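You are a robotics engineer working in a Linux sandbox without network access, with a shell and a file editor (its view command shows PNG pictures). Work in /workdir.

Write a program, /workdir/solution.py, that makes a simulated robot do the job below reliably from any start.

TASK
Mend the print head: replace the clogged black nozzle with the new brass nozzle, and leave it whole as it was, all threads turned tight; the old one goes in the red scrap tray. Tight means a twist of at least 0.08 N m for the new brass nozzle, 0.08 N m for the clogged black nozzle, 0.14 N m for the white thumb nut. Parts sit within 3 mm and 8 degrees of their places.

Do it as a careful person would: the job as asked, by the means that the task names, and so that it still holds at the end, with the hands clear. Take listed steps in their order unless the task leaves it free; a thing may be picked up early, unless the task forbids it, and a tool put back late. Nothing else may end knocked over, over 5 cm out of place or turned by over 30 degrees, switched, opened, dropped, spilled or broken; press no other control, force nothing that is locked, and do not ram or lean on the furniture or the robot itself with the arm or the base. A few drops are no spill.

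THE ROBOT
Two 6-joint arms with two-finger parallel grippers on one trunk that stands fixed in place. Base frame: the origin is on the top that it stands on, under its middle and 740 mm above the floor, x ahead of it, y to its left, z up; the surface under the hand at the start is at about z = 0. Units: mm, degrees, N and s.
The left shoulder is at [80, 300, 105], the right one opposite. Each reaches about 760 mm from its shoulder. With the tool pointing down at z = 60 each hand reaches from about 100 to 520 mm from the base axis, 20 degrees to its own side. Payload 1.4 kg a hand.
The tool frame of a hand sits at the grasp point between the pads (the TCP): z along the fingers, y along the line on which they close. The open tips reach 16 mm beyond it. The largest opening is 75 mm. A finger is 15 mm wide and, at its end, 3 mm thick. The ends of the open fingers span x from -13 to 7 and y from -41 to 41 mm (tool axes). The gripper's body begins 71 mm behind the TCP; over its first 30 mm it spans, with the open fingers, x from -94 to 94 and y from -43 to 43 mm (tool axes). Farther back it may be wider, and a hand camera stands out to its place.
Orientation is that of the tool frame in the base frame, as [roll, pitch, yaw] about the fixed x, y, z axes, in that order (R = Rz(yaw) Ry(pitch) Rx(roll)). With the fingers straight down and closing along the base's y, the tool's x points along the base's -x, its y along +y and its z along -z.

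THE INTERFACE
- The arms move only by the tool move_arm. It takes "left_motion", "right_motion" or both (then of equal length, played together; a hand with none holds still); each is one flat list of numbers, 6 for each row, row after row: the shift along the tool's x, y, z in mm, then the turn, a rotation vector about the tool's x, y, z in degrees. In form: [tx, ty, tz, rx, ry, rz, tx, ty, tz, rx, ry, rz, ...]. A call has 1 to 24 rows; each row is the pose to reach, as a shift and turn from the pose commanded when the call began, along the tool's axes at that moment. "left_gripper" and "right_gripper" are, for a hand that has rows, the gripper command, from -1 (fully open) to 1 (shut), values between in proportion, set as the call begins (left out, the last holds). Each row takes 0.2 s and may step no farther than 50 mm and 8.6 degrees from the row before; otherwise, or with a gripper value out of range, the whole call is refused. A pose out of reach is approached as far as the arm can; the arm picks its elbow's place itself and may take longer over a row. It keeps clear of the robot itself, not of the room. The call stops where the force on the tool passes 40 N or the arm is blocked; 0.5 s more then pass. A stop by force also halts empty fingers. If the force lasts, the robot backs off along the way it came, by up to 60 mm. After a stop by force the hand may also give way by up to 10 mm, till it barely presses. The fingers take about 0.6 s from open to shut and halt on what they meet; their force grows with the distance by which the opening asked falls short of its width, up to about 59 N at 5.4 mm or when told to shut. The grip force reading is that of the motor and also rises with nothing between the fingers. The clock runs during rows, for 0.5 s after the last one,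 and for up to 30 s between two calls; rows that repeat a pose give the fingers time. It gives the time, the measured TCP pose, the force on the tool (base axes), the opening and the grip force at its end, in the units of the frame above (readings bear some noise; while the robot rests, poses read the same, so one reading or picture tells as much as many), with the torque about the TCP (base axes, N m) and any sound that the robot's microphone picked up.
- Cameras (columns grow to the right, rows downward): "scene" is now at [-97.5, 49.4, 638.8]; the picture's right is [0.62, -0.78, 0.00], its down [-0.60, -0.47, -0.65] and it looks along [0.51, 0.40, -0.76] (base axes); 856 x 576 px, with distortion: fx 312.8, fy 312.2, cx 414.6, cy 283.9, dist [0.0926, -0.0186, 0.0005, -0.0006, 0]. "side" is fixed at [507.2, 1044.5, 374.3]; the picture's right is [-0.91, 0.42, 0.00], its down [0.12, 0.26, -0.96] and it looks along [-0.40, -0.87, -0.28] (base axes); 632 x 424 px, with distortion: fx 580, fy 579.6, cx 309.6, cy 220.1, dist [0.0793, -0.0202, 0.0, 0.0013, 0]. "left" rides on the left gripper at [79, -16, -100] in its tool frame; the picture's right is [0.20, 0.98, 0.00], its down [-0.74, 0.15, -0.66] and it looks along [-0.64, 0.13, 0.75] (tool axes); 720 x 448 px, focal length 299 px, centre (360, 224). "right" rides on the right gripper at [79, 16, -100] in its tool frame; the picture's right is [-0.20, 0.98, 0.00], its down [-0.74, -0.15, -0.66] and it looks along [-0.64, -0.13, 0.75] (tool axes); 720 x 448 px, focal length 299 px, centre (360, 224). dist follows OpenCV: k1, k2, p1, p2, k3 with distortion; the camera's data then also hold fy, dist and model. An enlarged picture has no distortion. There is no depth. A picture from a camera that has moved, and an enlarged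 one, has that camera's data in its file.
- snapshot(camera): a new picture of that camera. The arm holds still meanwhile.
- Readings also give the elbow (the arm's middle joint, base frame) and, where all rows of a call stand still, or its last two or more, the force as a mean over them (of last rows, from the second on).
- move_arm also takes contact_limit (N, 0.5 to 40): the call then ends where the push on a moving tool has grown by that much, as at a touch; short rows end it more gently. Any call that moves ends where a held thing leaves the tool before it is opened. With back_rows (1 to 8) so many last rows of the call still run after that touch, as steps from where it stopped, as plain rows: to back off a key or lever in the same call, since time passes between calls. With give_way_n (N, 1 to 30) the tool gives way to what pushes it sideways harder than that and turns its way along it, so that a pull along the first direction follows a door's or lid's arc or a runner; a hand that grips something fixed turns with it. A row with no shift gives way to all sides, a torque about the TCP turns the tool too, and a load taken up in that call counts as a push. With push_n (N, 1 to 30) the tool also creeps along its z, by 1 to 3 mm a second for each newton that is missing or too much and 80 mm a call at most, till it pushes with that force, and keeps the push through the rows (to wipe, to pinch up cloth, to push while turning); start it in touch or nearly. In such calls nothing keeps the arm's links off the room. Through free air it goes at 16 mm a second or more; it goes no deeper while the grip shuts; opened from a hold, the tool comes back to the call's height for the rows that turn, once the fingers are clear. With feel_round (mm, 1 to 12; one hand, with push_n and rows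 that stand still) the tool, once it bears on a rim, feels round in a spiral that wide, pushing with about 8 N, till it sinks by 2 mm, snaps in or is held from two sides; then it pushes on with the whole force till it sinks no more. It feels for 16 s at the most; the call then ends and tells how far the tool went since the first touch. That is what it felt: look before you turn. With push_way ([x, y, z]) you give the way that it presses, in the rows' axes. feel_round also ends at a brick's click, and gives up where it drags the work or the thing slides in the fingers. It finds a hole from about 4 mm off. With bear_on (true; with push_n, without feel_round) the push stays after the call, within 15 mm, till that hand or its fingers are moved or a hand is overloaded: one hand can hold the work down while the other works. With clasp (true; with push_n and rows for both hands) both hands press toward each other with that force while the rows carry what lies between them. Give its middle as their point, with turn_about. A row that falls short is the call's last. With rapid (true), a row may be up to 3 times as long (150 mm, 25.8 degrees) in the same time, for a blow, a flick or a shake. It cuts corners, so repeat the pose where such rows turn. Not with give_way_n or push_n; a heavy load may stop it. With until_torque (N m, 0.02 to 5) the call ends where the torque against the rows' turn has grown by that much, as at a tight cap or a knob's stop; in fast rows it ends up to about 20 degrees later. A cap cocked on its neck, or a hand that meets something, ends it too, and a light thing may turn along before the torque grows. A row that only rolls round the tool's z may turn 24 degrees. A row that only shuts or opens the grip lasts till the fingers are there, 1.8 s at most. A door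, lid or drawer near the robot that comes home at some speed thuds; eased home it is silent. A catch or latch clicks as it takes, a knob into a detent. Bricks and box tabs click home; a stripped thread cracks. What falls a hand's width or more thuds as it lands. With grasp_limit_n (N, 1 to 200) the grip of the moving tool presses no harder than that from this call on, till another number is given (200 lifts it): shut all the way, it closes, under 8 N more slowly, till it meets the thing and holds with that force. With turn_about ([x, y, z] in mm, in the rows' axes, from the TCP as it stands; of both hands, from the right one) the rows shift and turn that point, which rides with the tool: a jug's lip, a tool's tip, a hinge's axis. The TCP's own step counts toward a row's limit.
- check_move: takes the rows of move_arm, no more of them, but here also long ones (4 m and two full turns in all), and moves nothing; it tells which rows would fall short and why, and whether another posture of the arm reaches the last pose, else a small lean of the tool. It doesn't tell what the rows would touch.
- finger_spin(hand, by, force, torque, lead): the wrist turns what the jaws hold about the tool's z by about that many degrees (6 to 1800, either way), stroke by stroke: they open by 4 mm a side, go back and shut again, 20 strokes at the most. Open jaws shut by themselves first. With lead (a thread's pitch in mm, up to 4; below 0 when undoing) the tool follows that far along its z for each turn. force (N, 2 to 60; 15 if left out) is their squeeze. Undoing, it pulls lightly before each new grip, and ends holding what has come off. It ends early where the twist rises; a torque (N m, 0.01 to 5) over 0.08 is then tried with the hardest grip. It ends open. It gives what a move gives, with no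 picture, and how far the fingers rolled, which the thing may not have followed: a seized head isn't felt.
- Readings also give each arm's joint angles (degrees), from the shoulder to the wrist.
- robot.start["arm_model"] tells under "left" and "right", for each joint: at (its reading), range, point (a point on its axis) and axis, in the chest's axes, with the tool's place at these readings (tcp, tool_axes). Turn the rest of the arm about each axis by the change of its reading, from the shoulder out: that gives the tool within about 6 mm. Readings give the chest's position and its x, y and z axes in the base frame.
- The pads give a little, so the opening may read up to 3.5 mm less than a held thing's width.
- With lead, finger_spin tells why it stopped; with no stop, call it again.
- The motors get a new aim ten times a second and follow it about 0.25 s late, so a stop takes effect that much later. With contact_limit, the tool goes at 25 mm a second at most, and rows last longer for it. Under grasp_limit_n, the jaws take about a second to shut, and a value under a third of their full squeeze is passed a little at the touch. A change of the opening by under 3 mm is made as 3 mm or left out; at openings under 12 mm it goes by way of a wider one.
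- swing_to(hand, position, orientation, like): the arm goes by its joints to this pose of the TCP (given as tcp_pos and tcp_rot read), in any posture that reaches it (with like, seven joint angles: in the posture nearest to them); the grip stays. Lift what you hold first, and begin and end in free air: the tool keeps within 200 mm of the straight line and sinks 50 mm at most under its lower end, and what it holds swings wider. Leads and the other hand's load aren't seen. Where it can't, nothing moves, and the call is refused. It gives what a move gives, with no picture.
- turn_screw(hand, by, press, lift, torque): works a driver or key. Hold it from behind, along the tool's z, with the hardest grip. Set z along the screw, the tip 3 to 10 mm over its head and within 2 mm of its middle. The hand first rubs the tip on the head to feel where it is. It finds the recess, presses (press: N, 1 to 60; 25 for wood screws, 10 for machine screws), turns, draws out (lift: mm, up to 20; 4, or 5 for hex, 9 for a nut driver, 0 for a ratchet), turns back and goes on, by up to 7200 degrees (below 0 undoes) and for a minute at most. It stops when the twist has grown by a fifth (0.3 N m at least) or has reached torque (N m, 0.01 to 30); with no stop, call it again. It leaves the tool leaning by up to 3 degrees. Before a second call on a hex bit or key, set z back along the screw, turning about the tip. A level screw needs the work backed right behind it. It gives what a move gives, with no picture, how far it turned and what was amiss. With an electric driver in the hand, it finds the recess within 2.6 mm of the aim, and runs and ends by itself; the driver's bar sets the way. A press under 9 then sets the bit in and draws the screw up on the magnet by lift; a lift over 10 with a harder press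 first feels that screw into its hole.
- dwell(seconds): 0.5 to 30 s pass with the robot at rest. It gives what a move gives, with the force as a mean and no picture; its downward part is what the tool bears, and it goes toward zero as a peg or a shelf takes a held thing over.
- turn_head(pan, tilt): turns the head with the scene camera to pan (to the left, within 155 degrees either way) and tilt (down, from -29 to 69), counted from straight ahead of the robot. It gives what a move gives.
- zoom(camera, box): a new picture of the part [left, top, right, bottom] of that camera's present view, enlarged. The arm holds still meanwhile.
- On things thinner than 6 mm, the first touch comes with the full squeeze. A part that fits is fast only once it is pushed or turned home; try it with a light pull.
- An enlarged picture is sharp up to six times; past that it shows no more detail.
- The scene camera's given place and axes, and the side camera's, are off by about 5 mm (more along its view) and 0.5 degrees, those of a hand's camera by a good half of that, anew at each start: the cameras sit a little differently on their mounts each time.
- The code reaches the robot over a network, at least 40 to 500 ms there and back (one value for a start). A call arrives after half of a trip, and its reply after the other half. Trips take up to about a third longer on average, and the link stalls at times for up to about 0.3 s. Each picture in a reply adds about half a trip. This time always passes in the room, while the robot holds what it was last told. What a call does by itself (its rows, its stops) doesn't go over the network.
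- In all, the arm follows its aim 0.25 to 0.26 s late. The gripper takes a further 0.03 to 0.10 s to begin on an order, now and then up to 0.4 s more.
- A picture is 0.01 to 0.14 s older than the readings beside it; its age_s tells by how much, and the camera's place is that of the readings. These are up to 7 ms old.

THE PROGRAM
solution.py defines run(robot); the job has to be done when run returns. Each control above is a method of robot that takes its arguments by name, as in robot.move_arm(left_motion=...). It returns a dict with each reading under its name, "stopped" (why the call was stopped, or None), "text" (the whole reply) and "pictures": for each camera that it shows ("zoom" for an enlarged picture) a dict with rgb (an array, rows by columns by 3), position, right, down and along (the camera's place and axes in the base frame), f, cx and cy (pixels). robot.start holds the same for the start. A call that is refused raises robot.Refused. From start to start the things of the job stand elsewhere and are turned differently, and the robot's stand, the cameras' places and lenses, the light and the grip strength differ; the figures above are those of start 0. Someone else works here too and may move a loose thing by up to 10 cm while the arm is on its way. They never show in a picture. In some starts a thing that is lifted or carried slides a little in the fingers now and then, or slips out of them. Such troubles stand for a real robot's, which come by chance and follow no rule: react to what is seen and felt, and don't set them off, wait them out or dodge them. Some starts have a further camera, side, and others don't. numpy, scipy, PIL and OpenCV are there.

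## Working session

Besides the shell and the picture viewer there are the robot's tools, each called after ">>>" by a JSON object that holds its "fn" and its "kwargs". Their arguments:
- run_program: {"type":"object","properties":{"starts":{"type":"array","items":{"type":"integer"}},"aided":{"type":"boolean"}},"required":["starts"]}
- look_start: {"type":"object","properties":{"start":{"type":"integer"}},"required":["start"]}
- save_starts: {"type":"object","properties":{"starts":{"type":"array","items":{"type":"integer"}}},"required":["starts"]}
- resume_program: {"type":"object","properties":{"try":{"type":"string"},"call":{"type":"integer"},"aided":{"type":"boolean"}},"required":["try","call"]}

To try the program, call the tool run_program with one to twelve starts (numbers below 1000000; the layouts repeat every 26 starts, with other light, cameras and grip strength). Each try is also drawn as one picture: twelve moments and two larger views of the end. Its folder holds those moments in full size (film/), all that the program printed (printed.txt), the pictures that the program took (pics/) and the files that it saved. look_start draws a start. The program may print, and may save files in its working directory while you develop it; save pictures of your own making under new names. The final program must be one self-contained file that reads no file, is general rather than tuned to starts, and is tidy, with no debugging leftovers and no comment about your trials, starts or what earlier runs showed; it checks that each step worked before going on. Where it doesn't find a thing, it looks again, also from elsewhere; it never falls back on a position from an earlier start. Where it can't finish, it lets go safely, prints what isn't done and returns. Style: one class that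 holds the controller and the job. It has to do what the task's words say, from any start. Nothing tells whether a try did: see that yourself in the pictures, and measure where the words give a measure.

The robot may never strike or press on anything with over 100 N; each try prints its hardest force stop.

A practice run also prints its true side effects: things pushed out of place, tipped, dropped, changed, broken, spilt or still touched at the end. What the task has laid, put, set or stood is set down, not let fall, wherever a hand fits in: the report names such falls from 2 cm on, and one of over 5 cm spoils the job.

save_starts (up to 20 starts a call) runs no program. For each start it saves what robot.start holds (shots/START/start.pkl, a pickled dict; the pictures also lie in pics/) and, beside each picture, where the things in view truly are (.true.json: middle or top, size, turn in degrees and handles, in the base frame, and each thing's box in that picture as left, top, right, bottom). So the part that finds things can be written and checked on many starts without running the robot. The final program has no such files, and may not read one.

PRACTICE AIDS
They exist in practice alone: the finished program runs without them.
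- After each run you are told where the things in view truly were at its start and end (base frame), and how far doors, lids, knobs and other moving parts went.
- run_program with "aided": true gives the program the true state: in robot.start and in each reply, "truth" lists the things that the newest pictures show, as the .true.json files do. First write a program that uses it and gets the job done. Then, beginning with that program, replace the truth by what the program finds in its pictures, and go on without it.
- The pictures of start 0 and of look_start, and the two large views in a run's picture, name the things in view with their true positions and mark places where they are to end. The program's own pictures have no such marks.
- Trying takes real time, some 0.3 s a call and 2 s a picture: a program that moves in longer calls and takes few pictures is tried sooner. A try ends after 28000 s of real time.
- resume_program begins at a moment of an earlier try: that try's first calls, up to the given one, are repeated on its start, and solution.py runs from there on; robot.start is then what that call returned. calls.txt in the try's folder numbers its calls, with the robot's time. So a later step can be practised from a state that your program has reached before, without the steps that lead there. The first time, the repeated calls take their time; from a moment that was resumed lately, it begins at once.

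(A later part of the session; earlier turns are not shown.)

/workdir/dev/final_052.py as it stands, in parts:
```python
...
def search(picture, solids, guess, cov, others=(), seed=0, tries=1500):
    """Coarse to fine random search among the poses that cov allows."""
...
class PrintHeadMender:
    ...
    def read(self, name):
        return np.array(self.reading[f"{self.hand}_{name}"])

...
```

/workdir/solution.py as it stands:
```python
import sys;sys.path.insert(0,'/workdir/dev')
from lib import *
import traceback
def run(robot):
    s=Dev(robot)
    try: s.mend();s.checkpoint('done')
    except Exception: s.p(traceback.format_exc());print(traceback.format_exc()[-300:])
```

>>> {"fn": "run_program", "kwargs": {"starts": [4006,4057,4059,4061,4062,4064,4066,4067,4071,4074,4077,4081]}}

```text
start 4006: the program ran to its end; ended at 994 s after 557 calls; force stops 0; side effects: none; picture: runs/053_start4006/film.png
truly, at the start (base frame, mm): fan duct middle [320.0, -349.0, 90.0], turned -45.0 degrees; new brass nozzle middle [246.0, -391.0, 9.0], turned 38.0 degrees; heater sock middle [308.0, -337.0, 80.0], turned -45.0 degrees; white thumb nut middle [337.0, -367.0, 105.0], turned -45.0 degrees; clogged black nozzle middle [308.0, -337.0, 86.0], turned -45.0 degrees; red scrap tray inside top [122.0, -96.0, 4.0], turned -71.0 degrees; mug middle [180.0, 363.0, 48.0], turned 155.0 degrees; print head leaflet middle [484.0, -114.0, 133.0], turned -38.0 degrees; nozzle stand middle [481.0, -443.0, 9.0], turned -14.0 degrees; red scrap tray middle [122.0, -96.0, 14.0], turned -71.0 degrees
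truly, at the end (base frame, mm): fan duct middle [320.0, -350.0, 90.0], turned -45.0 degrees; new brass nozzle middle [308.0, -337.0, 86.0], turned 62.0 degrees; heater sock middle [308.0, -337.0, 80.0], turned -172.0 degrees; white thumb nut middle [337.0, -367.0, 105.0], turned -11.0 degrees; clogged black nozzle middle [127.0, -96.0, 13.0], turned 48.0 degrees; red scrap tray inside top [119.0, -93.0, 4.0], turned -71.0 degrees; mug middle [180.0, 363.0, 48.0], turned 155.0 degrees; red scrap tray middle [119.0, -93.0, 14.0], turned -71.0 degrees; print head leaflet middle [484.0, -114.0, 133.0], turned -38.0 degrees; nozzle stand middle [481.0, -443.0, 9.0], turned -14.0 degrees
Try 1 with the new nozzle: the new nozzle is no longer as it was.
The print head is mended and the old nozzle lies in the tray.

start 4057: the program ran to its end; ended at 1038 s after 558 calls; force stops 0; side effects: none; picture: runs/053_start4057/film.png
truly, at the start (base frame, mm): fan duct middle [287.0, 317.0, 90.0], turned -135.0 degrees; new brass nozzle middle [132.0, 200.0, 9.0], turned -22.0 degrees; heater sock middle [299.0, 329.0, 80.0], turned -135.0 degrees; white thumb nut middle [269.0, 299.0, 105.0], turned -135.0 degrees; red scrap tray inside top [433.0, 566.0, 4.0], turned -145.0 degrees; print head leaflet middle [527.0, 148.0, 133.0], turned -132.0 degrees; brass brush middle [194.0, -363.0, 9.0], turned -123.0 degrees; red scrap tray middle [433.0, 566.0, 14.0], turned -145.0 degrees; nozzle stand middle [156.0, 114.0, 9.0], turned -128.0 degrees
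truly, at the end (base frame, mm): fan duct middle [287.0, 317.0, 90.0], turned -134.0 degrees; new brass nozzle middle [299.0, 329.0, 86.0], turned 135.0 degrees; heater sock middle [299.0, 329.0, 80.0], turned 43.0 degrees; white thumb nut middle [269.0, 299.0, 105.0], turned -6.0 degrees; clogged black nozzle middle [404.0, 543.0, 14.0], turned 62.0 degrees; red scrap tray inside top [434.0, 566.0, 4.0], turned -145.0 degrees; nozzle stand middle [156.0, 114.0, 9.0], turned -128.0 degrees; brass brush middle [194.0, -363.0, 9.0], turned -123.0 degrees; print head leaflet middle [527.0, 148.0, 133.0], turned -132.0 degrees
The print head is mended and the old nozzle lies in the tray.

start 4059: the program ran to its end; ended at 916 s after 514 calls; force stops 0; side effects: none; picture: runs/053_start4059/film.png
truly, at the start (base frame, mm): fan duct middle [146.0, 175.0, 90.0], turned -135.0 degrees; new brass nozzle middle [10.0, 171.0, 9.0], turned 138.0 degrees; heater sock middle [158.0, 187.0, 80.0], turned -135.0 degrees; white thumb nut middle [128.0, 158.0, 105.0], turned -135.0 degrees; clogged black nozzle middle [158.0, 187.0, 86.0], turned -135.0 degrees; red scrap tray inside top [252.0, 334.0, 4.0], turned -154.0 degrees; red scrap tray middle [252.0, 334.0, 14.0], turned -154.0 degrees; print head leaflet middle [408.0, 21.0, 133.0], turned -117.0 degrees; brass brush middle [52.0, -505.0, 9.0], turned -123.0 degrees; nozzle stand middle [86.0, 64.0, 9.0], turned -146.0 degrees
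truly, at the end (base frame, mm): fan duct middle [145.0, 176.0, 90.0], turned -133.0 degrees; new brass nozzle middle [158.0, 187.0, 86.0], turned 90.0 degrees; heater sock middle [158.0, 187.0, 80.0], turned -4.0 degrees; white thumb nut middle [128.0, 158.0, 105.0], turned -124.0 degrees; clogged black nozzle middle [251.0, 339.0, 13.0], turned -139.0 degrees; red scrap tray inside top [253.0, 333.0, 4.0], turned -154.0 degrees; print head leaflet middle [408.0, 21.0, 133.0], turned -117.0 degrees; nozzle stand middle [86.0, 64.0, 9.0], turned -146.0 degrees; red scrap tray middle [253.0, 333.0, 14.0], turned -154.0 degrees; brass brush middle [52.0, -505.0, 9.0], turned -123.0 degrees
The print head is mended and the old nozzle lies in the tray.

start 4061: the program ran to its end; ended at 1027 s after 552 calls; force stops 0; side effects: none; picture: runs/053_start4061/film.png
truly, at the start (base frame, mm): fan duct middle [320.0, -349.0, 90.0], turned -45.0 degrees; new brass nozzle middle [255.0, -415.0, 9.0], turned 68.0 degrees; heater sock middle [308.0, -337.0, 80.0], turned -45.0 degrees; white thumb nut middle [337.0, -367.0, 105.0], turned -45.0 degrees; clogged black nozzle middle [308.0, -337.0, 86.0], turned -45.0 degrees; red scrap tray inside top [61.0, -116.0, 4.0], turned -50.0 degrees; print head leaflet middle [553.0, -216.0, 133.0], turned -49.0 degrees; mug middle [180.0, 363.0, 48.0], turned 155.0 degrees; nozzle stand middle [365.0, -559.0, 9.0], turned -13.0 degrees; red scrap tray middle [61.0, -116.0, 14.0], turned -50.0 degrees
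truly, at the end (base frame, mm): fan duct middle [320.0, -349.0, 90.0], turned -46.0 degrees; new brass nozzle middle [308.0, -337.0, 86.0], turned -135.0 degrees; heater sock middle [308.0, -337.0, 80.0], turned 55.0 degrees; white thumb nut middle [337.0, -367.0, 105.0], turned -117.0 degrees; clogged black nozzle middle [63.0, -109.0, 13.0], turned -53.0 degrees; red scrap tray inside top [65.0, -112.0, 4.0], turned -50.0 degrees; mug middle [180.0, 363.0, 48.0], turned 155.0 degrees; print head leaflet middle [553.0, -216.0, 133.0], turned -49.0 degrees; red scrap tray middle [65.0, -112.0, 14.0], turned -50.0 degrees; nozzle stand middle [365.0, -559.0, 9.0], turned -13.0 degrees
Try 1 with the heater sock: the heater sock is no longer as it was.
The print head is mended and the old nozzle lies in the tray.

start 4062: the program ran to its end; ended at 902 s after 529 calls; force stops 0; side effects: none; picture: runs/053_start4062/film.png
truly, at the start (base frame, mm): fan duct middle [320.0, -349.0, 90.0], turned -45.0 degrees; new brass nozzle middle [505.0, -447.0, 9.0], turned 91.0 degrees; heater sock middle [308.0, -337.0, 80.0], turned -45.0 degrees; white thumb nut middle [337.0, -367.0, 105.0], turned -45.0 degrees; clogged black nozzle middle [308.0, -337.0, 86.0], turned -45.0 degrees; red scrap tray inside top [113.0, -99.0, 4.0], turned -44.0 degrees; print head leaflet middle [469.0, -140.0, 133.0], turned -32.0 degrees; mug middle [180.0, 363.0, 48.0], turned 155.0 degrees; nozzle stand middle [412.0, -571.0, 9.0], turned -25.0 degrees; red scrap tray middle [113.0, -99.0, 14.0], turned -44.0 degrees
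truly, at the end (base frame, mm): fan duct middle [319.0, -350.0, 90.0], turned -45.0 degrees; new brass nozzle middle [308.0, -337.0, 86.0], turned 119.0 degrees; heater sock middle [308.0, -337.0, 80.0], turned -62.0 degrees; white thumb nut middle [337.0, -367.0, 105.0], turned 15.0 degrees; clogged black nozzle middle [119.0, -95.0, 13.0], turned 45.0 degrees; red scrap tray inside top [110.0, -93.0, 4.0], turned -44.0 degrees; mug middle [180.0, 363.0, 48.0], turned 155.0 degrees; red scrap tray middle [110.0, -93.0, 14.0], turned -44.0 degrees; print head leaflet middle [470.0, -139.0, 133.0], turned -32.0 degrees; nozzle stand middle [412.0, -571.0, 9.0], turned -25.0 degrees
The print head is mended and the old nozzle lies in the tray.

start 4064: the program ran to its end; ended at 1024 s after 559 calls; force stops 0; side effects: none; picture: runs/053_start4064/film.png
truly, at the start (base frame, mm): fan duct middle [320.0, -349.0, 90.0], turned -45.0 degrees; new brass nozzle middle [489.0, -458.0, 9.0], turned -27.0 degrees; heater sock middle [308.0, -337.0, 80.0], turned -45.0 degrees; white thumb nut middle [337.0, -367.0, 105.0], turned -45.0 degrees; clogged black nozzle middle [308.0, -337.0, 86.0], turned -45.0 degrees; red scrap tray inside top [140.0, -173.0, 4.0], turned -43.0 degrees; print head leaflet middle [510.0, -196.0, 133.0], turned -51.0 degrees; mug middle [180.0, 363.0, 48.0], turned 155.0 degrees; nozzle stand middle [412.0, -530.0, 9.0], turned -55.0 degrees; red scrap tray middle [140.0, -173.0, 14.0], turned -43.0 degrees
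truly, at the end (base frame, mm): fan duct middle [320.0, -350.0, 90.0], turned -44.0 degrees; new brass nozzle middle [308.0, -337.0, 86.0], turned -136.0 degrees; heater sock middle [308.0, -337.0, 80.0], turned -63.0 degrees; white thumb nut middle [337.0, -367.0, 105.0], turned 21.0 degrees; clogged black nozzle middle [148.0, -171.0, 13.0], turned 34.0 degrees; red scrap tray inside top [138.0, -169.0, 4.0], turned -42.0 degrees; nozzle stand middle [412.0, -530.0, 9.0], turned -55.0 degrees; mug middle [180.0, 363.0, 48.0], turned 155.0 degrees; print head leaflet middle [510.0, -196.0, 133.0], turned -51.0 degrees; red scrap tray middle [138.0, -169.0, 14.0], turned -42.0 degrees
The print head is mended and the old nozzle lies in the tray.

start 4066: the program ran to its end; ended at 1022 s after 553 calls; force stops 0; side effects: none; picture: runs/053_start4066/film.png
truly, at the start (base frame, mm): fan duct middle [146.0, 175.0, 90.0], turned -135.0 degrees; new brass nozzle middle [112.0, -72.0, 9.0], turned 37.0 degrees; heater sock middle [158.0, 187.0, 80.0], turned -135.0 degrees; white thumb nut middle [128.0, 158.0, 105.0], turned -135.0 degrees; clogged black nozzle middle [158.0, 187.0, 86.0], turned -135.0 degrees; red scrap tray inside top [273.0, 174.0, 4.0], turned -141.0 degrees; red scrap tray middle [273.0, 174.0, 14.0], turned -141.0 degrees; print head leaflet middle [340.0, -56.0, 133.0], turned -134.0 degrees
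truly, at the end (base frame, mm): fan duct middle [145.0, 176.0, 90.0], turned -133.0 degrees; new brass nozzle middle [158.0, 187.0, 86.0], turned 74.0 degrees; heater sock middle [158.0, 187.0, 80.0], turned 166.0 degrees; white thumb nut middle [128.0, 158.0, 104.0], turned -159.0 degrees; clogged black nozzle middle [275.0, 205.0, 14.0], turned -175.0 degrees; red scrap tray inside top [273.0, 172.0, 4.0], turned -141.0 degrees; red scrap tray middle [273.0, 172.0, 14.0], turned -141.0 degrees; print head leaflet middle [340.0, -56.0, 133.0], turned -134.0 degrees; nozzle stand middle [-78.0, 137.0, 9.0], turned -112.0 degrees
Try 1 with the thumb nut: the thumb nut is no longer as it was.
The print head is mended and the old nozzle lies in the tray.

start 4067: the program ran to its end; ended at 1085 s after 552 calls; force stops 0; side effects: none; picture: runs/053_start4067/film.png
truly, at the start (base frame, mm): fan duct middle [129.0, 77.0, 90.0], turned -90.0 degrees; new brass nozzle middle [197.0, -28.0, 9.0], turned -146.0 degrees; heater sock middle [129.0, 94.0, 80.0], turned -90.0 degrees; white thumb nut middle [129.0, 52.0, 105.0], turned -90.0 degrees; clogged black nozzle middle [129.0, 94.0, 86.0], turned -90.0 degrees; red scrap tray inside top [233.0, 399.0, 4.0], turned -121.0 degrees; red scrap tray middle [233.0, 399.0, 14.0], turned -121.0 degrees; print head leaflet middle [411.0, 62.0, 133.0], turned -105.0 degrees; brass brush middle [544.0, -470.0, 9.0], turned -78.0 degrees; nozzle stand middle [55.0, -147.0, 9.0], turned -79.0 degrees; mug middle [534.0, 680.0, 48.0], turned 110.0 degrees
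truly, at the end (base frame, mm): fan duct middle [129.0, 77.0, 90.0], turned -90.0 degrees; new brass nozzle middle [129.0, 94.0, 86.0], turned 46.0 degrees; heater sock middle [129.0, 94.0, 80.0], turned -88.0 degrees; white thumb nut middle [129.0, 52.0, 105.0], turned -82.0 degrees; clogged black nozzle middle [232.0, 400.0, 14.0], turned -126.0 degrees; red scrap tray inside top [236.0, 399.0, 4.0], turned -121.0 degrees; print head leaflet middle [411.0, 62.0, 133.0], turned -105.0 degrees; red scrap tray middle [236.0, 399.0, 14.0], turned -121.0 degrees; brass brush middle [544.0, -470.0, 9.0], turned -78.0 degrees; nozzle stand middle [55.0, -147.0, 9.0], turned -79.0 degrees
The print head is mended and the old nozzle lies in the tray.

start 4071: the program ran to its end; ended at 985 s after 520 calls; force stops 0; side effects: none; picture: runs/053_start4071/film.png
truly, at the start (base frame, mm): fan duct middle [287.0, 317.0, 90.0], turned -135.0 degrees; new brass nozzle middle [380.0, 271.0, 9.0], turned -79.0 degrees; heater sock middle [299.0, 329.0, 80.0], turned -135.0 degrees; white thumb nut middle [269.0, 299.0, 105.0], turned -135.0 degrees; clogged black nozzle middle [299.0, 329.0, 86.0], turned -135.0 degrees; red scrap tray inside top [492.0, 474.0, 4.0], turned -155.0 degrees; print head leaflet middle [545.0, 162.0, 133.0], turned -133.0 degrees; brass brush middle [194.0, -363.0, 9.0], turned -123.0 degrees; red scrap tray middle [492.0, 474.0, 14.0], turned -155.0 degrees; nozzle stand middle [131.0, 178.0, 9.0], turned -165.0 degrees
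truly, at the end (base frame, mm): fan duct middle [287.0, 316.0, 90.0], turned -136.0 degrees; new brass nozzle middle [299.0, 329.0, 86.0], turned 138.0 degrees; heater sock middle [299.0, 329.0, 80.0], turned -163.0 degrees; white thumb nut middle [269.0, 299.0, 105.0], turned -126.0 degrees; clogged black nozzle middle [489.0, 469.0, 14.0], turned 48.0 degrees; red scrap tray inside top [493.0, 474.0, 4.0], turned -155.0 degrees; nozzle stand middle [131.0, 178.0, 9.0], turned -165.0 degrees; brass brush middle [194.0, -363.0, 9.0], turned -123.0 degrees; print head leaflet middle [545.0, 162.0, 133.0], turned -133.0 degrees; red scrap tray middle [493.0, 474.0, 14.0], turned -155.0 degrees
The print head is mended and the old nozzle lies in the tray.

start 4074: the program ran to its end; ended at 1147 s after 655 calls; force stops 0; side effects: none; picture: runs/053_start4074/film.png
truly, at the start (base frame, mm): fan duct middle [146.0, 175.0, 90.0], turned -135.0 degrees; new brass nozzle middle [194.0, 173.0, 17.0], turned 84.0 degrees; heater sock middle [158.0, 187.0, 80.0], turned -135.0 degrees; white thumb nut middle [128.0, 158.0, 105.0], turned -135.0 degrees; clogged black nozzle middle [158.0, 187.0, 86.0], turned -135.0 degrees; red scrap tray inside top [300.0, 306.0, 4.0], turned -97.0 degrees; red scrap tray middle [300.0, 306.0, 14.0], turned -97.0 degrees; print head leaflet middle [384.0, 20.0, 133.0], turned -152.0 degrees; nozzle stand middle [100.0, 40.0, 9.0], turned -145.0 degrees; brass brush middle [52.0, -505.0, 9.0], turned -123.0 degrees
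truly, at the end (base frame, mm): fan duct middle [145.0, 176.0, 90.0], turned -133.0 degrees; new brass nozzle middle [158.0, 187.0, 86.0], turned -19.0 degrees; heater sock middle [158.0, 187.0, 80.0], turned 175.0 degrees; white thumb nut middle [128.0, 158.0, 104.0], turned 81.0 degrees; clogged black nozzle middle [304.0, 310.0, 13.0], turned -141.0 degrees; red scrap tray inside top [303.0, 303.0, 4.0], turned -97.0 degrees; red scrap tray middle [303.0, 303.0, 14.0], turned -97.0 degrees; print head leaflet middle [384.0, 20.0, 133.0], turned -152.0 degrees; nozzle stand middle [100.0, 40.0, 9.0], turned -145.0 degrees; brass brush middle [52.0, -505.0, 9.0], turned -123.0 degrees
Try 1 with the new nozzle: the fingers do not get round the new nozzle.
Try 2 with the new nozzle: the new nozzle is no longer as it was.
Try 3 with the new nozzle: the fingers do not get round the new nozzle.
Try 4 with the new nozzle: there is no room to grip the new nozzle.
The print head is mended and the old nozzle lies in the tray.

start 4077: the program ran to its end; ended at 1034 s after 500 calls; force stops 0; side effects: none; picture: runs/053_start4077/film.png
truly, at the start (base frame, mm): fan duct middle [320.0, -349.0, 90.0], turned -45.0 degrees; new brass nozzle middle [443.0, -331.0, 9.0], turned 149.0 degrees; heater sock middle [308.0, -337.0, 80.0], turned -45.0 degrees; white thumb nut middle [337.0, -367.0, 105.0], turned -45.0 degrees; clogged black nozzle middle [308.0, -337.0, 86.0], turned -45.0 degrees; red scrap tray inside top [299.0, -223.0, 4.0], turned -29.0 degrees; red scrap tray middle [299.0, -223.0, 14.0], turned -29.0 degrees; mug middle [180.0, 363.0, 48.0], turned 155.0 degrees; print head leaflet middle [545.0, -173.0, 133.0], turned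 -35.0 degrees; nozzle stand middle [274.0, -487.0, 9.0], turned -69.0 degrees
truly, at the end (base frame, mm): fan duct middle [319.0, -350.0, 90.0], turned -44.0 degrees; new brass nozzle middle [308.0, -337.0, 86.0], turned -135.0 degrees; heater sock middle [308.0, -337.0, 80.0], turned -94.0 degrees; white thumb nut middle [337.0, -367.0, 105.0], turned -174.0 degrees; clogged black nozzle middle [297.0, -223.0, 13.0], turned -31.0 degrees; red scrap tray inside top [303.0, -218.0, 4.0], turned -29.0 degrees; mug middle [180.0, 363.0, 48.0], turned 155.0 degrees; red scrap tray middle [303.0, -218.0, 14.0], turned -29.0 degrees; print head leaflet middle [545.0, -173.0, 133.0], turned -35.0 degrees; nozzle stand middle [274.0, -487.0, 9.0], turned -69.0 degrees
The print head is mended and the old nozzle lies in the tray.

start 4081: the program ran to its end; ended at 1192 s after 563 calls; force stops 0; side effects: none; picture: runs/053_start4081/film.png
truly, at the start (base frame, mm): fan duct middle [320.0, -349.0, 90.0], turned -45.0 degrees; new brass nozzle middle [355.0, -576.0, 9.0], turned 33.0 degrees; heater sock middle [308.0, -337.0, 80.0], turned -45.0 degrees; white thumb nut middle [337.0, -367.0, 105.0], turned -45.0 degrees; clogged black nozzle middle [308.0, -337.0, 86.0], turned -45.0 degrees; red scrap tray inside top [128.0, -101.0, 4.0], turned -8.0 degrees; print head leaflet middle [452.0, -207.0, 133.0], turned -40.0 degrees; mug middle [180.0, 363.0, 48.0], turned 155.0 degrees; nozzle stand middle [321.0, -463.0, 9.0], turned -19.0 degrees; red scrap tray middle [128.0, -101.0, 14.0], turned -8.0 degrees
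truly, at the end (base frame, mm): fan duct middle [320.0, -349.0, 90.0], turned -44.0 degrees; new brass nozzle middle [308.0, -337.0, 86.0], turned -135.0 degrees; heater sock middle [308.0, -337.0, 80.0], turned -95.0 degrees; white thumb nut middle [337.0, -367.0, 105.0], turned -112.0 degrees; clogged black nozzle middle [136.0, -100.0, 13.0], turned 35.0 degrees; red scrap tray inside top [127.0, -97.0, 4.0], turned -8.0 degrees; mug middle [180.0, 363.0, 48.0], turned 155.0 degrees; red scrap tray middle [127.0, -97.0, 14.0], turned -8.0 degrees; print head leaflet middle [452.0, -207.0, 133.0], turned -40.0 degrees; nozzle stand middle [321.0, -463.0, 9.0], turned -19.0 degrees
Try 1 with the new nozzle: the new nozzle is no longer as it was.
The print head is mended and the old nozzle lies in the tray.
```

```bash
cd /workdir && cp dev/final_052.py solution.py && cat > dev/tw2 <<'E'
#!/usr/bin/env python3
"twist at the end of each tightening stroke: tw2 RUN"
import sys,glob,re
for d in sorted(glob.glob('/workdir/runs/%s*'%sys.argv[1]),key=lambda d:int(d.split('start')[-1])):
    L=open(d+'/log.txt').read().split('\n');o=[];on=False;cur=None
    def flush():
        global cur
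        if cur: o.append(cur)
        cur=None
    for l in L:
        if l.startswith('>> '):
            flush()
            if l.startswith('>> tighten'): on=True;o.append('| '+l.split()[-1][:3])
            elif 'stroke' not in l: on=False
        m=re.search(r"rapid.* j6 (-?\d+) .* Tz (\S+) w (\S+) (\S+)",l)
        if on and m:
            if float(m.group(4))>10: cur='%d'%round(100*float(m.group(2)))+('@'+m.group(4)[:2] if float(m.group(4))>34 else '')
            else: flush()
    flush()
    print(d.split('start')[-1],*o)
E
chmod +x dev/tw2; dev/tw2 053
```

```text
4006 | noz 4 7 12 6 7 21 18 | nut 8 6 5 4 6 6 6 6 6 35 31
4057 | noz 7 10 8 6 26 17 | nut 5 8 8 7 8 8 8 8 7 26 36@35 32@35
4059 | noz 5 7 5 7 22 25 | nut 9 4 8 7 9 8 9 9 24 39@37 51@34
4061 | noz 7 6 5 8 25 26 | nut 7 9 7 4 5 6 11 4 8 24 36 37
4062 | noz 8 6 6 6 24 17 | nut 6 4 8 6 8 9 8 5 8 33 38
4064 | noz 7 8 9 3 25 19 | nut 8 12 8 7 8 9 6 7 9 31 32
4066 | noz 9 10 9 6 21 25 | nut 9 7 6 11 8 5 6 5 13 36 31
4067 | noz 4 7 3 3 12 25@38 17 | nut 8 2 8 6 10 10 6 5 6 29 32
4071 | noz 7 3 8 5 24@34 26 | nut 8 8 9 6 8 7 10 5 9 33@34 34
4074 | noz 7 3 6 8 20@35 19 | nut 5 7 4 7 11 5 4 2 11 29 32
4077 | noz 0 6 4 7 21 20 | nut 6 4 6 5 7 6 3 6 7 38 33
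4081 | noz 5 8 8 9 29@35 28@34 | nut 8 7 4 6 2 6 11 7 10 29 27
```

```bash
cd /workdir && for d in runs/0[345]*_start*; do n=${d##*start}; r=$((n%26)); if [ $r = 18 ] || [ $r = 12 ] || [ $r = 7 ]; then echo "$d L$r: $(grep -h 'Try\|done\|mended\|Giving' $d/printed.txt 2>/dev/null | sed 's/with the //; s/the new nozzle/NN/g' | cut -c1-70 | tr '\n' '|')"; fi; done; grep -n "^>>\|MISHAP\|Mishap" runs/053_start4074/log.txt | awk -F: '$1>0' | sed -n '/install/,$p' | grep -v stroke | head -60
```

```text
runs/042_start2009 L7: Try 1 fan duct: something lies where the fan duct is to be set down.|Try 1 new nozzle: there is no room to grip NN.|Try 2 new nozzle: something lies where NN is to be set down.|The print head is mended and the old nozzle lies in the tray.|
runs/044_start2014 L12: Try 1 new nozzle: the fingers do not get round NN.|The print head is mended and the old nozzle lies in the tray.|
runs/044_start2020 L18: Try 1 thumb nut: the thumb nut is no longer as it was.|Try 2 thumb nut: the fingers slid off the thumb nut.|The print head is mended and the old nozzle lies in the tray.|
runs/050_start2020 L18: The print head is mended and the old nozzle lies in the tray.|
runs/052_start4016 L12: Try 1 new nozzle: the fingers do not get round NN.|Try 1 heater sock: the heater sock does not go on.|The print head is mended and the old nozzle lies in the tray.|
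runs/053_start4074 L18: Try 1 new nozzle: the fingers do not get round NN.|Try 2 new nozzle: NN is no longer as it was.|Try 3 new nozzle: the fingers do not get round NN.|Try 4 new nozzle: there is no room to grip NN.|The print head is mended and the old nozzle lies in the tray.|
306:>> install new nozzle
308:>> fetch new nozzle
309:>> pick_up new nozzle
330:!! install Mishap('the fingers do not get round the new nozzle')
331:>> recover new nozzle
335:>> locate new nozzle
336:>> spot new nozzle
338:>> install new nozzle
340:>> fetch new nozzle
341:>> pick_up new nozzle
353:>> lay_out new nozzle
354:>> park
356:>> set_down
367:>> pick_up new nozzle
382:>> put_on new nozzle
422:!! install Mishap('the new nozzle is no longer as it was')
423:>> recover new nozzle
426:>> look_at 150.0
431:>> locate new nozzle
432:>> spot new nozzle
434:>> install new nozzle
436:>> fetch new nozzle
437:>> pick_up new nozzle
455:!! install Mishap('the fingers do not get round the new nozzle')
456:>> recover new nozzle
460:>> locate new nozzle
461:>> spot new nozzle
463:>> install new nozzle
465:>> fetch new nozzle
466:>> pick_up new nozzle
467:!! install Mishap('there is no room to grip the new nozzle')
468:>> recover new nozzle
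472:>> locate new nozzle
473:>> spot new nozzle
475:>> install new nozzle
477:>> fetch new nozzle
478:>> pick_up new nozzle
495:>> lay_out new nozzle
496:>> park
498:>> set_down
509:>> pick_up new nozzle
521:>> put_on new nozzle
543:>> tighten new nozzle
627:>> install heater sock
629:>> fetch heater sock
630:>> pick_up heater sock
643:>> put_on heater sock
668:>> press_home heater sock
685:>> install fan duct
687:>> fetch fan duct
688:>> pick_up fan duct
705:>> put_on fan duct
729:>> install thumb nut
731:>> fetch thumb nut
732:>> pick_up thumb nut
748:>> put_on thumb nut
769:>> tighten thumb nut
892:>> withdraw
```

```bash
cd /workdir && sed -n 367,433p runs/053_start4074/log.txt | cut -c1-210; for s in 4006 4061 4066 4081; do echo == $s; grep -n -B12 '^!!' runs/053_start$s/log.txt | cut -c1-190 | tail -9; done
```

```text
>> pick_up new nozzle
#271 484s/636 move_arm 1r {'gripper': 0.15} -> p [-173.7  145.2   58.5] z [ 6.9 -2. ] j6 35 F [ 7.7 -2.2  0.1] Tz 0.01 w 32.5 0.1
#272 488s/638 move_arm 14r  -> p [-152.1  137.8   60.9] z [-34.4  11.2] j6 49 F [ 4.7 -2.4  0.7] Tz -0.07 w 32.5 0.0
  pic 105 see_loose score 0.62 n 1045 surprise [-3.6  1.8 -2.1  0.4  1.3  0.5]
#274 491s/640 move_arm 7r  -> p [-153.6  137.6   43.9] z [-35.4  11.6] j6 49 F [-0.1  0.3  2.1] Tz -0.07 w 32.5 0.0
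  pic 106 see_loose score 0.63 n 1031 surprise [-0.1 -0.  -0.2  0.3  0.6  0. ]
#276 494s/643 move_arm 7r  -> p [-152.2  134.7   41.6] z [-35.2  11.6] j6 49 F [-0.4  0.4  3.2] Tz -0.02 w 32.5 0.0
  pic 107 see_loose score 0.63 n 1060 surprise [ 0.5 -0.2 -1.2  0.3  0.6 -0.1]
#278 497s/648 move_arm 7r  -> p [-153.4  135.7   42.5] z [-35.3  11.5] j6 49 F [0.  1.1 2.8] Tz -0.05 w 32.5 0.1
  pic 108 see_loose score 0.62 n 1049 surprise [ 0.1  0.1 -0.2  0.9  0.1 -0. ]
#280 500s/651 move_arm 11r {'contact_limit': 12} -> p [-152.4  136.4   17.6] z [-35.2  11.5] j6 49 F [-0.2  0.5  3.4] Tz -0.03 w 32.5 0.0
  pic 109 see_loose score 0.68 n 674 surprise [-0.7 -0.2  0.  -1.   0.6  0.1]
#282 503s/655 move_arm 1r {'grasp_limit_n': 30.0, 'gripper': 1.0} -> p [-152.1  136.8   16.5] z [-35.3  11.4] j6 49 F [-2.7  1.2  3.6] Tz -0.06 w 16.9 28.9
#283 505s/656 move_arm 10r  -> p [-154.5  138.6   59. ] z [-35.5  11.9] j6 49 F [ 0.3 -0.1 -3.6] Tz 0.01 w 16.7 27.8
  pic 110 see_held score 0.66 n 879 moved [ 0.1 -0.3  0.6  0.3  0.2  0. ] rel [-162.3  140.8  -33.    14.8   89.8]
>> put_on new nozzle
CHECKPOINT put_on_284 call 284
#285 513s/665 move_arm 24r  -> p [-11.6   2.5 113.2] z [36.3 20.5] j6 49 F [ 0.4 -1.8  1.3] Tz -0.04 w 16.7 27.7
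#286 514s/666 move_arm 2r  -> p [ -7.8  -3.1 111.7] z [37.6 21.7] j6 44 F [ 0.1 -1.   1. ] Tz 0.0 w 16.7 28.4
  pic 111 see_head score 0.74 n 692 surprise [ 4.4 -1.8  2.2 -0.2 -0.8 -0.1]
  pic 112 see_held score 0.68 n 894 moved [-0.2 -0.2  2.4 -0.8 -0.5 -0. ] rel [-4.2  2.3 19.3 -0.1  0.5]
#288 517s/670 move_arm 7r  -> p [ -4.2  -6.3 107.4] z [37.9 22. ] j6 43 F [-1.  -0.1  2.8] Tz -0.07 w 16.7 28.0
  pic 113 see_head score 0.74 n 711 surprise [ 1.1 -0.4  0.4  0.1 -0.1 -0.1]
  pic 114 see_held score 0.69 n 862 moved [-0.1 -0.2  2.3 -0.  -1.4  0. ] rel [ 1.7 -1.9 16.5  0.7 -1.3]
#290 520s/674 move_arm 7r  -> p [ -5.   -3.5 105.7] z [37.4 21.6] j6 45 F [1.7 1.3 1.7] Tz -0.02 w 16.7 27.7
  pic 115 see_head score 0.73 n 728 surprise [ 0.9 -0.2  0.5  0.  -0.1  0. ]
  pic 116 see_held score 0.69 n 865 moved [-0.2 -0.1  2.7  0.4 -0.7  0. ] rel [ 1.2  0.6 14.8  0.7  0.4]
#292 523s/681 move_arm 7r  -> p [ -6.4  -3.1 106.6] z [37.4 21.7] j6 45 F [ 0.1 -0.1  1.5] Tz 0.01 w 16.7 28.3
  pic 117 see_head score 0.73 n 700 surprise [ 0.2 -0.2  0.2 -0.  -0.   0. ]
  pic 118 see_held score 0.69 n 858 moved [-0.  -0.1  2.2  0.1 -1.9  0. ] rel [ 0.3  1.  15.5  0.6 -1. ]
#294 526s/685 move_arm 7r  -> p [ -7.   -3.1 105.5] z [37.4 21.8] j6 45 F [-0.3 -0.2  1.5] Tz 0.03 w 16.7 28.2
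  pic 119 see_head score 0.74 n 707 surprise [ 0.4 -0.1  0.2  0.  -0.   0. ]
  pic 120 see_held score 0.68 n 868 moved [-0.2 -0.2  2.6  0.2 -0.8  0. ] rel [-0.6  0.8 15.   0.3 -0.1]
#296 529s/690 move_arm 7r  -> p [ -6.7  -3.8 104.6] z [37.4 21.9] j6 44 F [ 0.  -1.2  2.1] Tz 0.03 w 16.7 28.1
  pic 121 see_head score 0.74 n 708 surprise [-0.6  0.1 -0.1  0.   0.1  0.1]
  pic 122 see_held score 0.68 n 828 moved [ 0.1 -0.2  1.7 -0.1 -2.7 -0. ] rel [ 0.5  0.3 13.7  0.5 -2.3]
#298 532s/695 move_arm 7r  -> p [ -7.8  -4.  104.4] z [37.5 22. ] j6 44 F [-0.4  0.2  2.6] Tz 0.01 w 16.7 27.7
  pic 123 see_head score 0.74 n 714 surprise [ 1.  -0.2  0.4  0.  -0.1 -0.1]
  pic 124 see_held score 0.69 n 858 moved [-0.  -0.2  2.2 -0.2 -1.8  0. ] rel [-1.6  0.3 13.2  0.5 -1.1]
#300 536s/701 move_arm 7r  -> p [ -8.1  -3.5 105.4] z [37.4 21.8] j6 44 F [0.6 0.1 1.4] Tz 0.05 w 16.7 28.5
  pic 125 see_head score 0.74 n 714 surprise [ 0.3 -0.2  0.1 -0.  -0.   0. ]
  pic 126 see_held score 0.70 n 862 moved [-0.1 -0.2  2.3 -0.1 -1.6  0. ] rel [-1.4  0.5 14.6  0.6 -0.9]
#302 539s/706 move_arm 7r  -> p [ -5.   -4.6 104.8] z [37.4 21.7] j6 44 F [0.5 1.2 1.8] Tz -0.05 w 16.7 27.7
  pic 127 see_head score 0.74 n 730 surprise [ 0.4  0.2  0.3  0.1 -0.1 -0. ]
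  pic 128 see_held score 0.67 n 824 moved [ 0.1 -0.2  1.8  0.4 -2.7  0. ] rel [ 1.7 -0.4 13.4  1.2 -1.6]
#304 542s/710 move_arm 7r  -> p [ -7.3  -4.  105.6] z [37.4 21.9] j6 44 F [ 0.6 -0.4  2.6] Tz 0.01 w 16.7 28.4
  pic 129 see_head score 0.74 n 715 surprise [ 0.1 -0.2  0.  -0.   0.  -0. ]
  pic 130 see_held score 0.70 n 834 moved [ 0.1 -0.2  2.1 -0.2 -2.4 -0. ] rel [-0.5 -0.1 14.6  0.5 -1.8]
#306 545s/714 move_arm 9r {'contact_limit': 13} -> p [-6.4 -4.3 94.7] z [37.8 21.8] j6 44 F [-0.3 -0.6  3.3] Tz -0.02 w 16.7 28.9
  pic 131 see_head score 0.73 n 708 surprise [ 0.2 -0.1  0.2 -0.  -0.1  0. ]
  pic 132 see_held score 0.67 n 838 moved [ 0.1 -0.2  1.8  0.2 -2.1  0. ] rel [ 0.5 -0.3  3.7  0.4 -2. ]
#308 547s/718 move_arm 1r {'gripper': 0.28} -> p [-7.1 -3.9 93.5] z [37.7 21.9] j6 44 F [-3.4 -1.3  0.6] Tz 0.0 w 26.8 0.0
#309 549s/719 move_arm 6r  -> p [ -8.6  -2.4 114.7] z [37.1 21.9] j6 44 F [ 0.   1.7 -2.8] Tz 0.0 w 26.8 0.0
  pic 133 see_head score 0.68 n 733 surprise [ 1.  -0.1  0.5  0.  -0.1 -0. ]
  pic 134 see_fitted score 0.18 n 944 at [-0.   0.  88.5]
!! install Mishap('the new nozzle is no longer as it was')
>> recover new nozzle
#311 552s/721 move_arm 6r  -> p [-14.2  -0.6 133.9] z [35.7 22.9] j6 44 F [ 0.5  0.  -2.4] Tz 0.01 w 26.8 0.1
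#312 552s/722 move_arm 1r {'gripper': -0.6} -> p [-14.   -0.6 134.4] z [35.7 22.9] j6 44 F [-2.2 -2.1 -2.3] Tz 0.05 w 59.9 0.1
>> look_at 150.0
#313 556s/723 move_arm 12r  -> p [ 17.3  15.9 150.4] z [13.1  7.5] j6 98 F [ 0.6  2.1 -2.5] Tz -0.05 w 59.9 0.2
  pic 135 see_head score 0.67 n 695 surprise [-0.8  6.   1.2  0.9  0.   0.1]
  pic 136 see_fitted score 0.20 n 1037 at [-0.1  0.1 89.2]
#315 557s/726 move_arm 1r {'gripper': -1.0} -> p [ 16.4  13.1 149.4] z [13.   6.9] j6 98 F [-1.6 -0.8 -2.9] Tz -0.02 w 74.9 0.1
>> locate new nozzle
>> spot new nozzle
  pic 137 spot score 0.78 n 1123 at [ -46.  -103.4    8.3]
== 4006
306-CHECKPOINT install_225 call 225
307->> fetch new nozzle
308->> pick_up new nozzle
309-#226 407s/468 move_arm 1r {'gripper': 0.15} -> p [-295.9   42.    62.4] z [-37.6  -1. ] j6 87 F [2.7 1.7 0. ] Tz 0.03 w 31.7 0.0
310-#227 414s/475 move_arm 24r  -> p [-140.7   33.8  101.3] z [-13.7  20.4] j6 3 F [3.5 1.3 1.5] Tz 0.1 w 31.7 0.0
311-#228 419s/477 move_arm 24r  -> p [-20.8 -59.7  66.4] z [0.3 7.3] j6 -85 F [-0.3  0.2  1.1] Tz 0.07 w 31.7 0.0
312-#229 420s/478 move_arm 4r  -> p [ -6.2 -83.7  60.6] z [0.5 5. ] j6 -98 F [0.2 1.  1.6] Tz 0.07 w 31.7 0.1
313-  pic 88 see_loose score 0.02 n 787 surprise [ -2.6 -22.9 -20.8   0.1   0.3  -1.3]
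314:!! install Mishap('the new nozzle is no longer as it was')
== 4061
459-  pic 134 see_fitted score 0.64 n 1059 at [-0.1  0.  84.3]
460->> install heater sock
461-CHECKPOINT install_344 call 344
462->> fetch heater sock
463->> pick_up heater sock
464-#345 668s/743 move_arm 1r {'gripper': -0.12} -> p [  3.1   1.5 121.7] z [0.2 0.5] j6 64 F [-4.1  0.5 -3.1] Tz 0.04 w 41.5 0.0
465-#346 671s/745 move_arm 10r  -> p [-17.9 102.9  62.9] z [0.2 0.3] j6 82 F [-1.4 -0.6  1.6] Tz -0.06 w 41.5 0.1
466-  pic 135 see_loose score 0.00 n 694 surprise [-0.1  0.7 -0.   0.   0.  -0. ]
467:!! install Mishap('the heater sock is no longer as it was')
== 4066
560->> install thumb nut
561-CHECKPOINT install_413 call 413
562->> fetch thumb nut
563->> pick_up thumb nut
564-#414 768s/982 move_arm 1r {'gripper': 0.04} -> p [ 44.    0.5 118.6] z [1.3 0.4] j6 -58 F [-1.7  3.6 -3.3] Tz 0.01 w 36.4 0.0
565-#415 774s/985 move_arm 24r  -> p [62.3 61.2 88.6] z [2.9 5.4] j6 31 F [-3.3  4.2 -1.8] Tz -0.07 w 36.4 0.0
566-#416 777s/987 move_arm 12r  -> p [ 41.1 100.4  61.7] z [-0.4 -0. ] j6 76 F [-1.9  3.1  0.2] Tz -0.09 w 36.4 0.0
567-  pic 192 see_loose score 0.02 n 716 surprise [-22.8  -0.6   1.5   0.4   1.    0.5]
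568:!! install Mishap('the thumb nut is no longer as it was')
== 4081
308->> install new nozzle
309-CHECKPOINT install_227 call 227
310->> fetch new nozzle
311->> pick_up new nozzle
312-#228 482s/557 move_arm 1r {'gripper': 0.15} -> p [-289.8   44.9   61.9] z [-37.   6.] j6 75 F [-3.6 -2.2 -2.8] Tz 0.02 w 31.7 0.1
313-#229 489s/568 move_arm 24r  -> p [144.7 -38.  102.8] z [-0.1  7.5] j6 68 F [-6.2  2.5 -3.2] Tz -0.08 w 31.7 0.2
314-#230 491s/569 move_arm 6r  -> p [ 204.5 -136.3   60.3] z [-0.1  0.5] j6 70 F [-4.4  4.3 -0.9] Tz -0.05 w 31.7 0.0
315-  pic 89 see_loose score 0.01 n 1134 surprise [-1.1 10.5 13.7  2.6 -0.1  0.3]
316:!! install Mishap('the new nozzle is no longer as it was')
```

```bash
cd /workdir && cat dev/mont.py | head -30; python3 dev/mont.py 053:4074 3 520 130 132 133 135 137 2>&1 | tail -3; grep -n "heard\|thud" runs/053_start4074/log.txt | cut -c1-200
```

```text
import sys,pickle,glob,cv2,numpy as np
def mont(ims,out='/workdir/v/a.png',cols=2,w=None):
    if w: ims=[cv2.resize(i,(w,i.shape[0]*w//i.shape[1]),interpolation=cv2.INTER_AREA) for i in ims]
    h=max(i.shape[0] for i in ims);w=max(i.shape[1] for i in ims);rows=-(-len(ims)//cols)
    M=np.zeros((rows*h,cols*w,3),np.uint8)
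    for k,i in enumerate(ims): M[k//cols*h:k//cols*h+i.shape[0],k%cols*w:k%cols*w+i.shape[1]]=i
    cv2.imwrite(out,M[...,::-1])
def load(run,n):
    r,s=(str(run)+':*').split(':')[:2]
    return pickle.load(open(glob.glob('/workdir/runs/%03d_start%s/p%03d.pkl'%(int(r),s,n))[0],'rb'))
if __name__=='__main__':
    sys.path.insert(0,'/workdir/dev');from lib import draw
    run=sys.argv[1];cols=int(sys.argv[2]);w=int(sys.argv[3]);ims=[]
    for a in sys.argv[4:]:
        for n in (range(int(a.split('-')[0]),int(a.split('-')[1])+1) if '-' in a else [int(a)]):
            p=load(run,n);i=draw(p,p.get('fits',[]));cv2.putText(i,'%d %s'%(n,p.get('tag','')),(5,25),0,.8,(255,255,0),2);ims.append(i)
    mont(ims,cols=cols,w=w)
206:#151 258s/323 move_arm 19r  -> p [  0.1   3.1 135.6] z [-0.2  0.6] j6 43 F [-2.   2.6 -4. ] Tz -0.01 w 27.2 29.6 heard: pop
680:#497 882s/1115 move_arm 2r  -> p [  0.9  -3.3 107.6] z [0.1 0.2] j6 4 F [ 1.  -2.9 21.7] Tz -0.04 w 13.9 0.2 heard: snap
```

View /workdir/v/a.png

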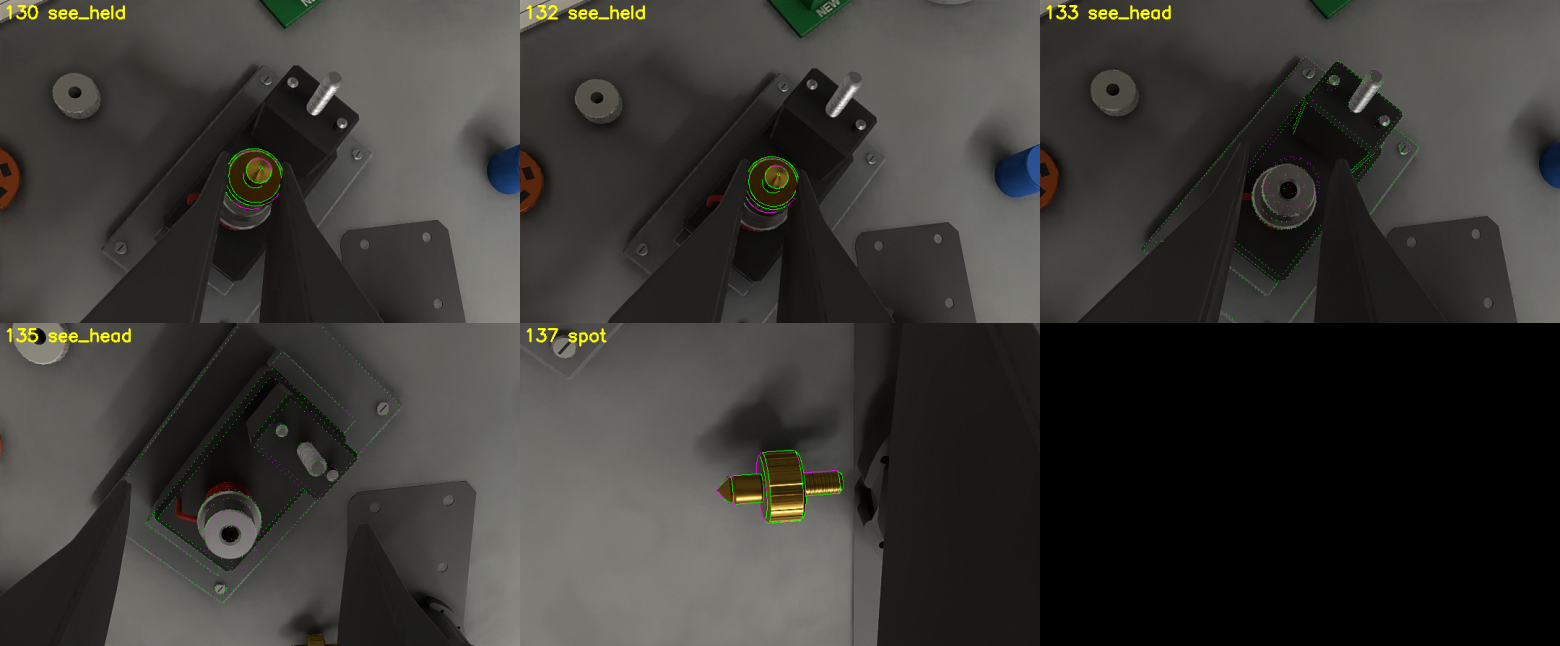

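```bash
cd /workdir && python3 - <<'E'
import glob,re
tot={};bad=[]
for f in sorted(glob.glob('runs/0[345]*/log.txt')):
    if int(f[5:8])<37: continue
    L=open(f).read().split('\n');cur=None
    for i,l in enumerate(L):
        if l.startswith('>> '):
            cur=l[10:] if l.startswith('>> put_on') else None
            if cur: tot[cur]=tot.get(cur,0)+1
        if l.startswith('!!') and cur: bad.append((f[5:-8],cur,l[11:80]));cur=None
print(tot)
for b in bad: print(b)
E
grep -c thud runs/0[45]*/log.txt | grep -v ":0"; ls dev/exp_*; cat dev/exp_tight3.py; sed -n 80,140p dev/lib.py
```

```text
{'new nozzle': 72, 'heater sock': 80, 'fan duct': 71, 'thumb nut': 72}
('037_start146', 'heater sock', "Mishap('the heater sock does not go on')")
('037_start152', 'new nozzle', "Mishap('the new nozzle is no longer where it was')")
('041_start1310', 'fan duct', "Mishap('the fan duct does not sit in its place')")
('042_start1310', 'heater sock', "Mishap('the heater sock is not seen in the fingers')")
('042_start1310', 'heater sock', "Mishap('the heater sock is not seen in the fingers')")
('042_start1310', 'heater sock', "Mishap('the heater sock is not seen in the fingers')")
('042_start1310', 'heater sock', "Mishap('the heater sock is not seen in the fingers')")
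('042_start1310', 'heater sock', "Mishap('the heater sock is not seen in the fingers')")
('043_start1310', 'heater sock', "Mishap('the heater sock slipped out of the fingers')")
('043_start1310', 'fan duct', "Mishap('injected: not seen')")
('043_start1310', 'fan duct', "Mishap('injected: not seen')")
('043_start1310', 'thumb nut', "Mishap('injected: not seen')")
('043_start1310', 'thumb nut', "Mishap('injected: not seen')")
('053_start4074', 'new nozzle', "Mishap('the new nozzle is no longer as it was')")
dev/exp_drop.py
dev/exp_lost.py
dev/exp_sock.py
dev/exp_tight.py
dev/exp_tight2.py
dev/exp_tight3.py
dev/exp_twist.py
import sys;sys.path.insert(0,'/workdir/dev')
from lib import *
import lib,traceback
def old(s,name,first,last,force):
    s.p('>> OLD',force)
    s.set_grip(PARTS[name].width+13);s.touching=False
    s.move(s.over_seat(name,first),turning=16,rapid=True);s.see(name);s.move(s.over_seat(name,first));s.arrive(lambda:s.over_seat(name,first),1.5)
    s.shut_on(name,PARTS[name].width,force);s.fitted[name]=0.
    s.move(s.over_seat(name,last),turning=12,rapid=True)
    if s.read('grip_width')<18: raise Mishap('slid off')
def run(robot):
    s=Dev(robot);s.restore('050_start3040','old');s.reading=robot.start;s.troubles=(Mishap,robot.Refused,ValueError);n='thumb nut'
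    try:
        for sq in(38,44,38,44,32,38,44,38,44,38):
            try:
                low,high=s.roll_range(n);s.start_turning(n,high)
                for k in range(5): old(s,n,high,low,sq)
                s.held_width=22;s.release(13);s.rise();print('old',sq,'ok')
            except Mishap as e:
                print('old',sq,e,[l[:75] for l in s.reading['text'].split('\n') if 'stop' in l]);s.held_width=22;s.release(8);s.recover(n)
    except Exception: s.p(traceback.format_exc());print(traceback.format_exc()[-300:])
    def cheat(s,n):
        import truth as TR
        s.truth={**TR.truth(n%26),**s.truth}
        for k in ('tray','stand','leaflet','new nozzle'):
            if TN[k] in s.truth: s.loose[k]=s.true_pose(k)
NY=0
TN={'tray':'red scrap tray','stand':'nozzle stand','leaflet':'print head leaflet','new nozzle':'new brass nozzle','old nozzle':'clogged black nozzle','thumb nut':'white thumb nut','fan duct':'fan duct','heater sock':'heater sock'}
def _wrap(name):
    f=getattr(PrintHeadMender,name)
    def g(s,*a,**k):
        s.p('>>',name,*[x if isinstance(x,str) else round(float(x),2) for x in a if isinstance(x,(str,float,int))])
        if name in CK: s.checkpoint('%s_%d'%(name,s.ncall))
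        try: return f(s,*a,**k)
        except Exception as e:
            if name in('remove','install','recover','discard'): s.p('!!',name,repr(e))
            raise
    g.__name__=name;setattr(Dev,name,g)
CK=('remove','install','put_on','tighten','park','scrap')
for _n in CK+('discard','unscrew','set_down','pick_up','lay_out','stroke','spot','locate','recover','press_home','take_off','fetch','withdraw','look_at'):
    if hasattr(PrintHeadMender,_n): _wrap(_n)
def _route(s,goal):
    try: return PrintHeadMender.route(s,goal)
    except Mishap:
        s.route_goal=goal;s.checkpoint('route_%d'%s.ncall);raise
Dev.route=_route
```

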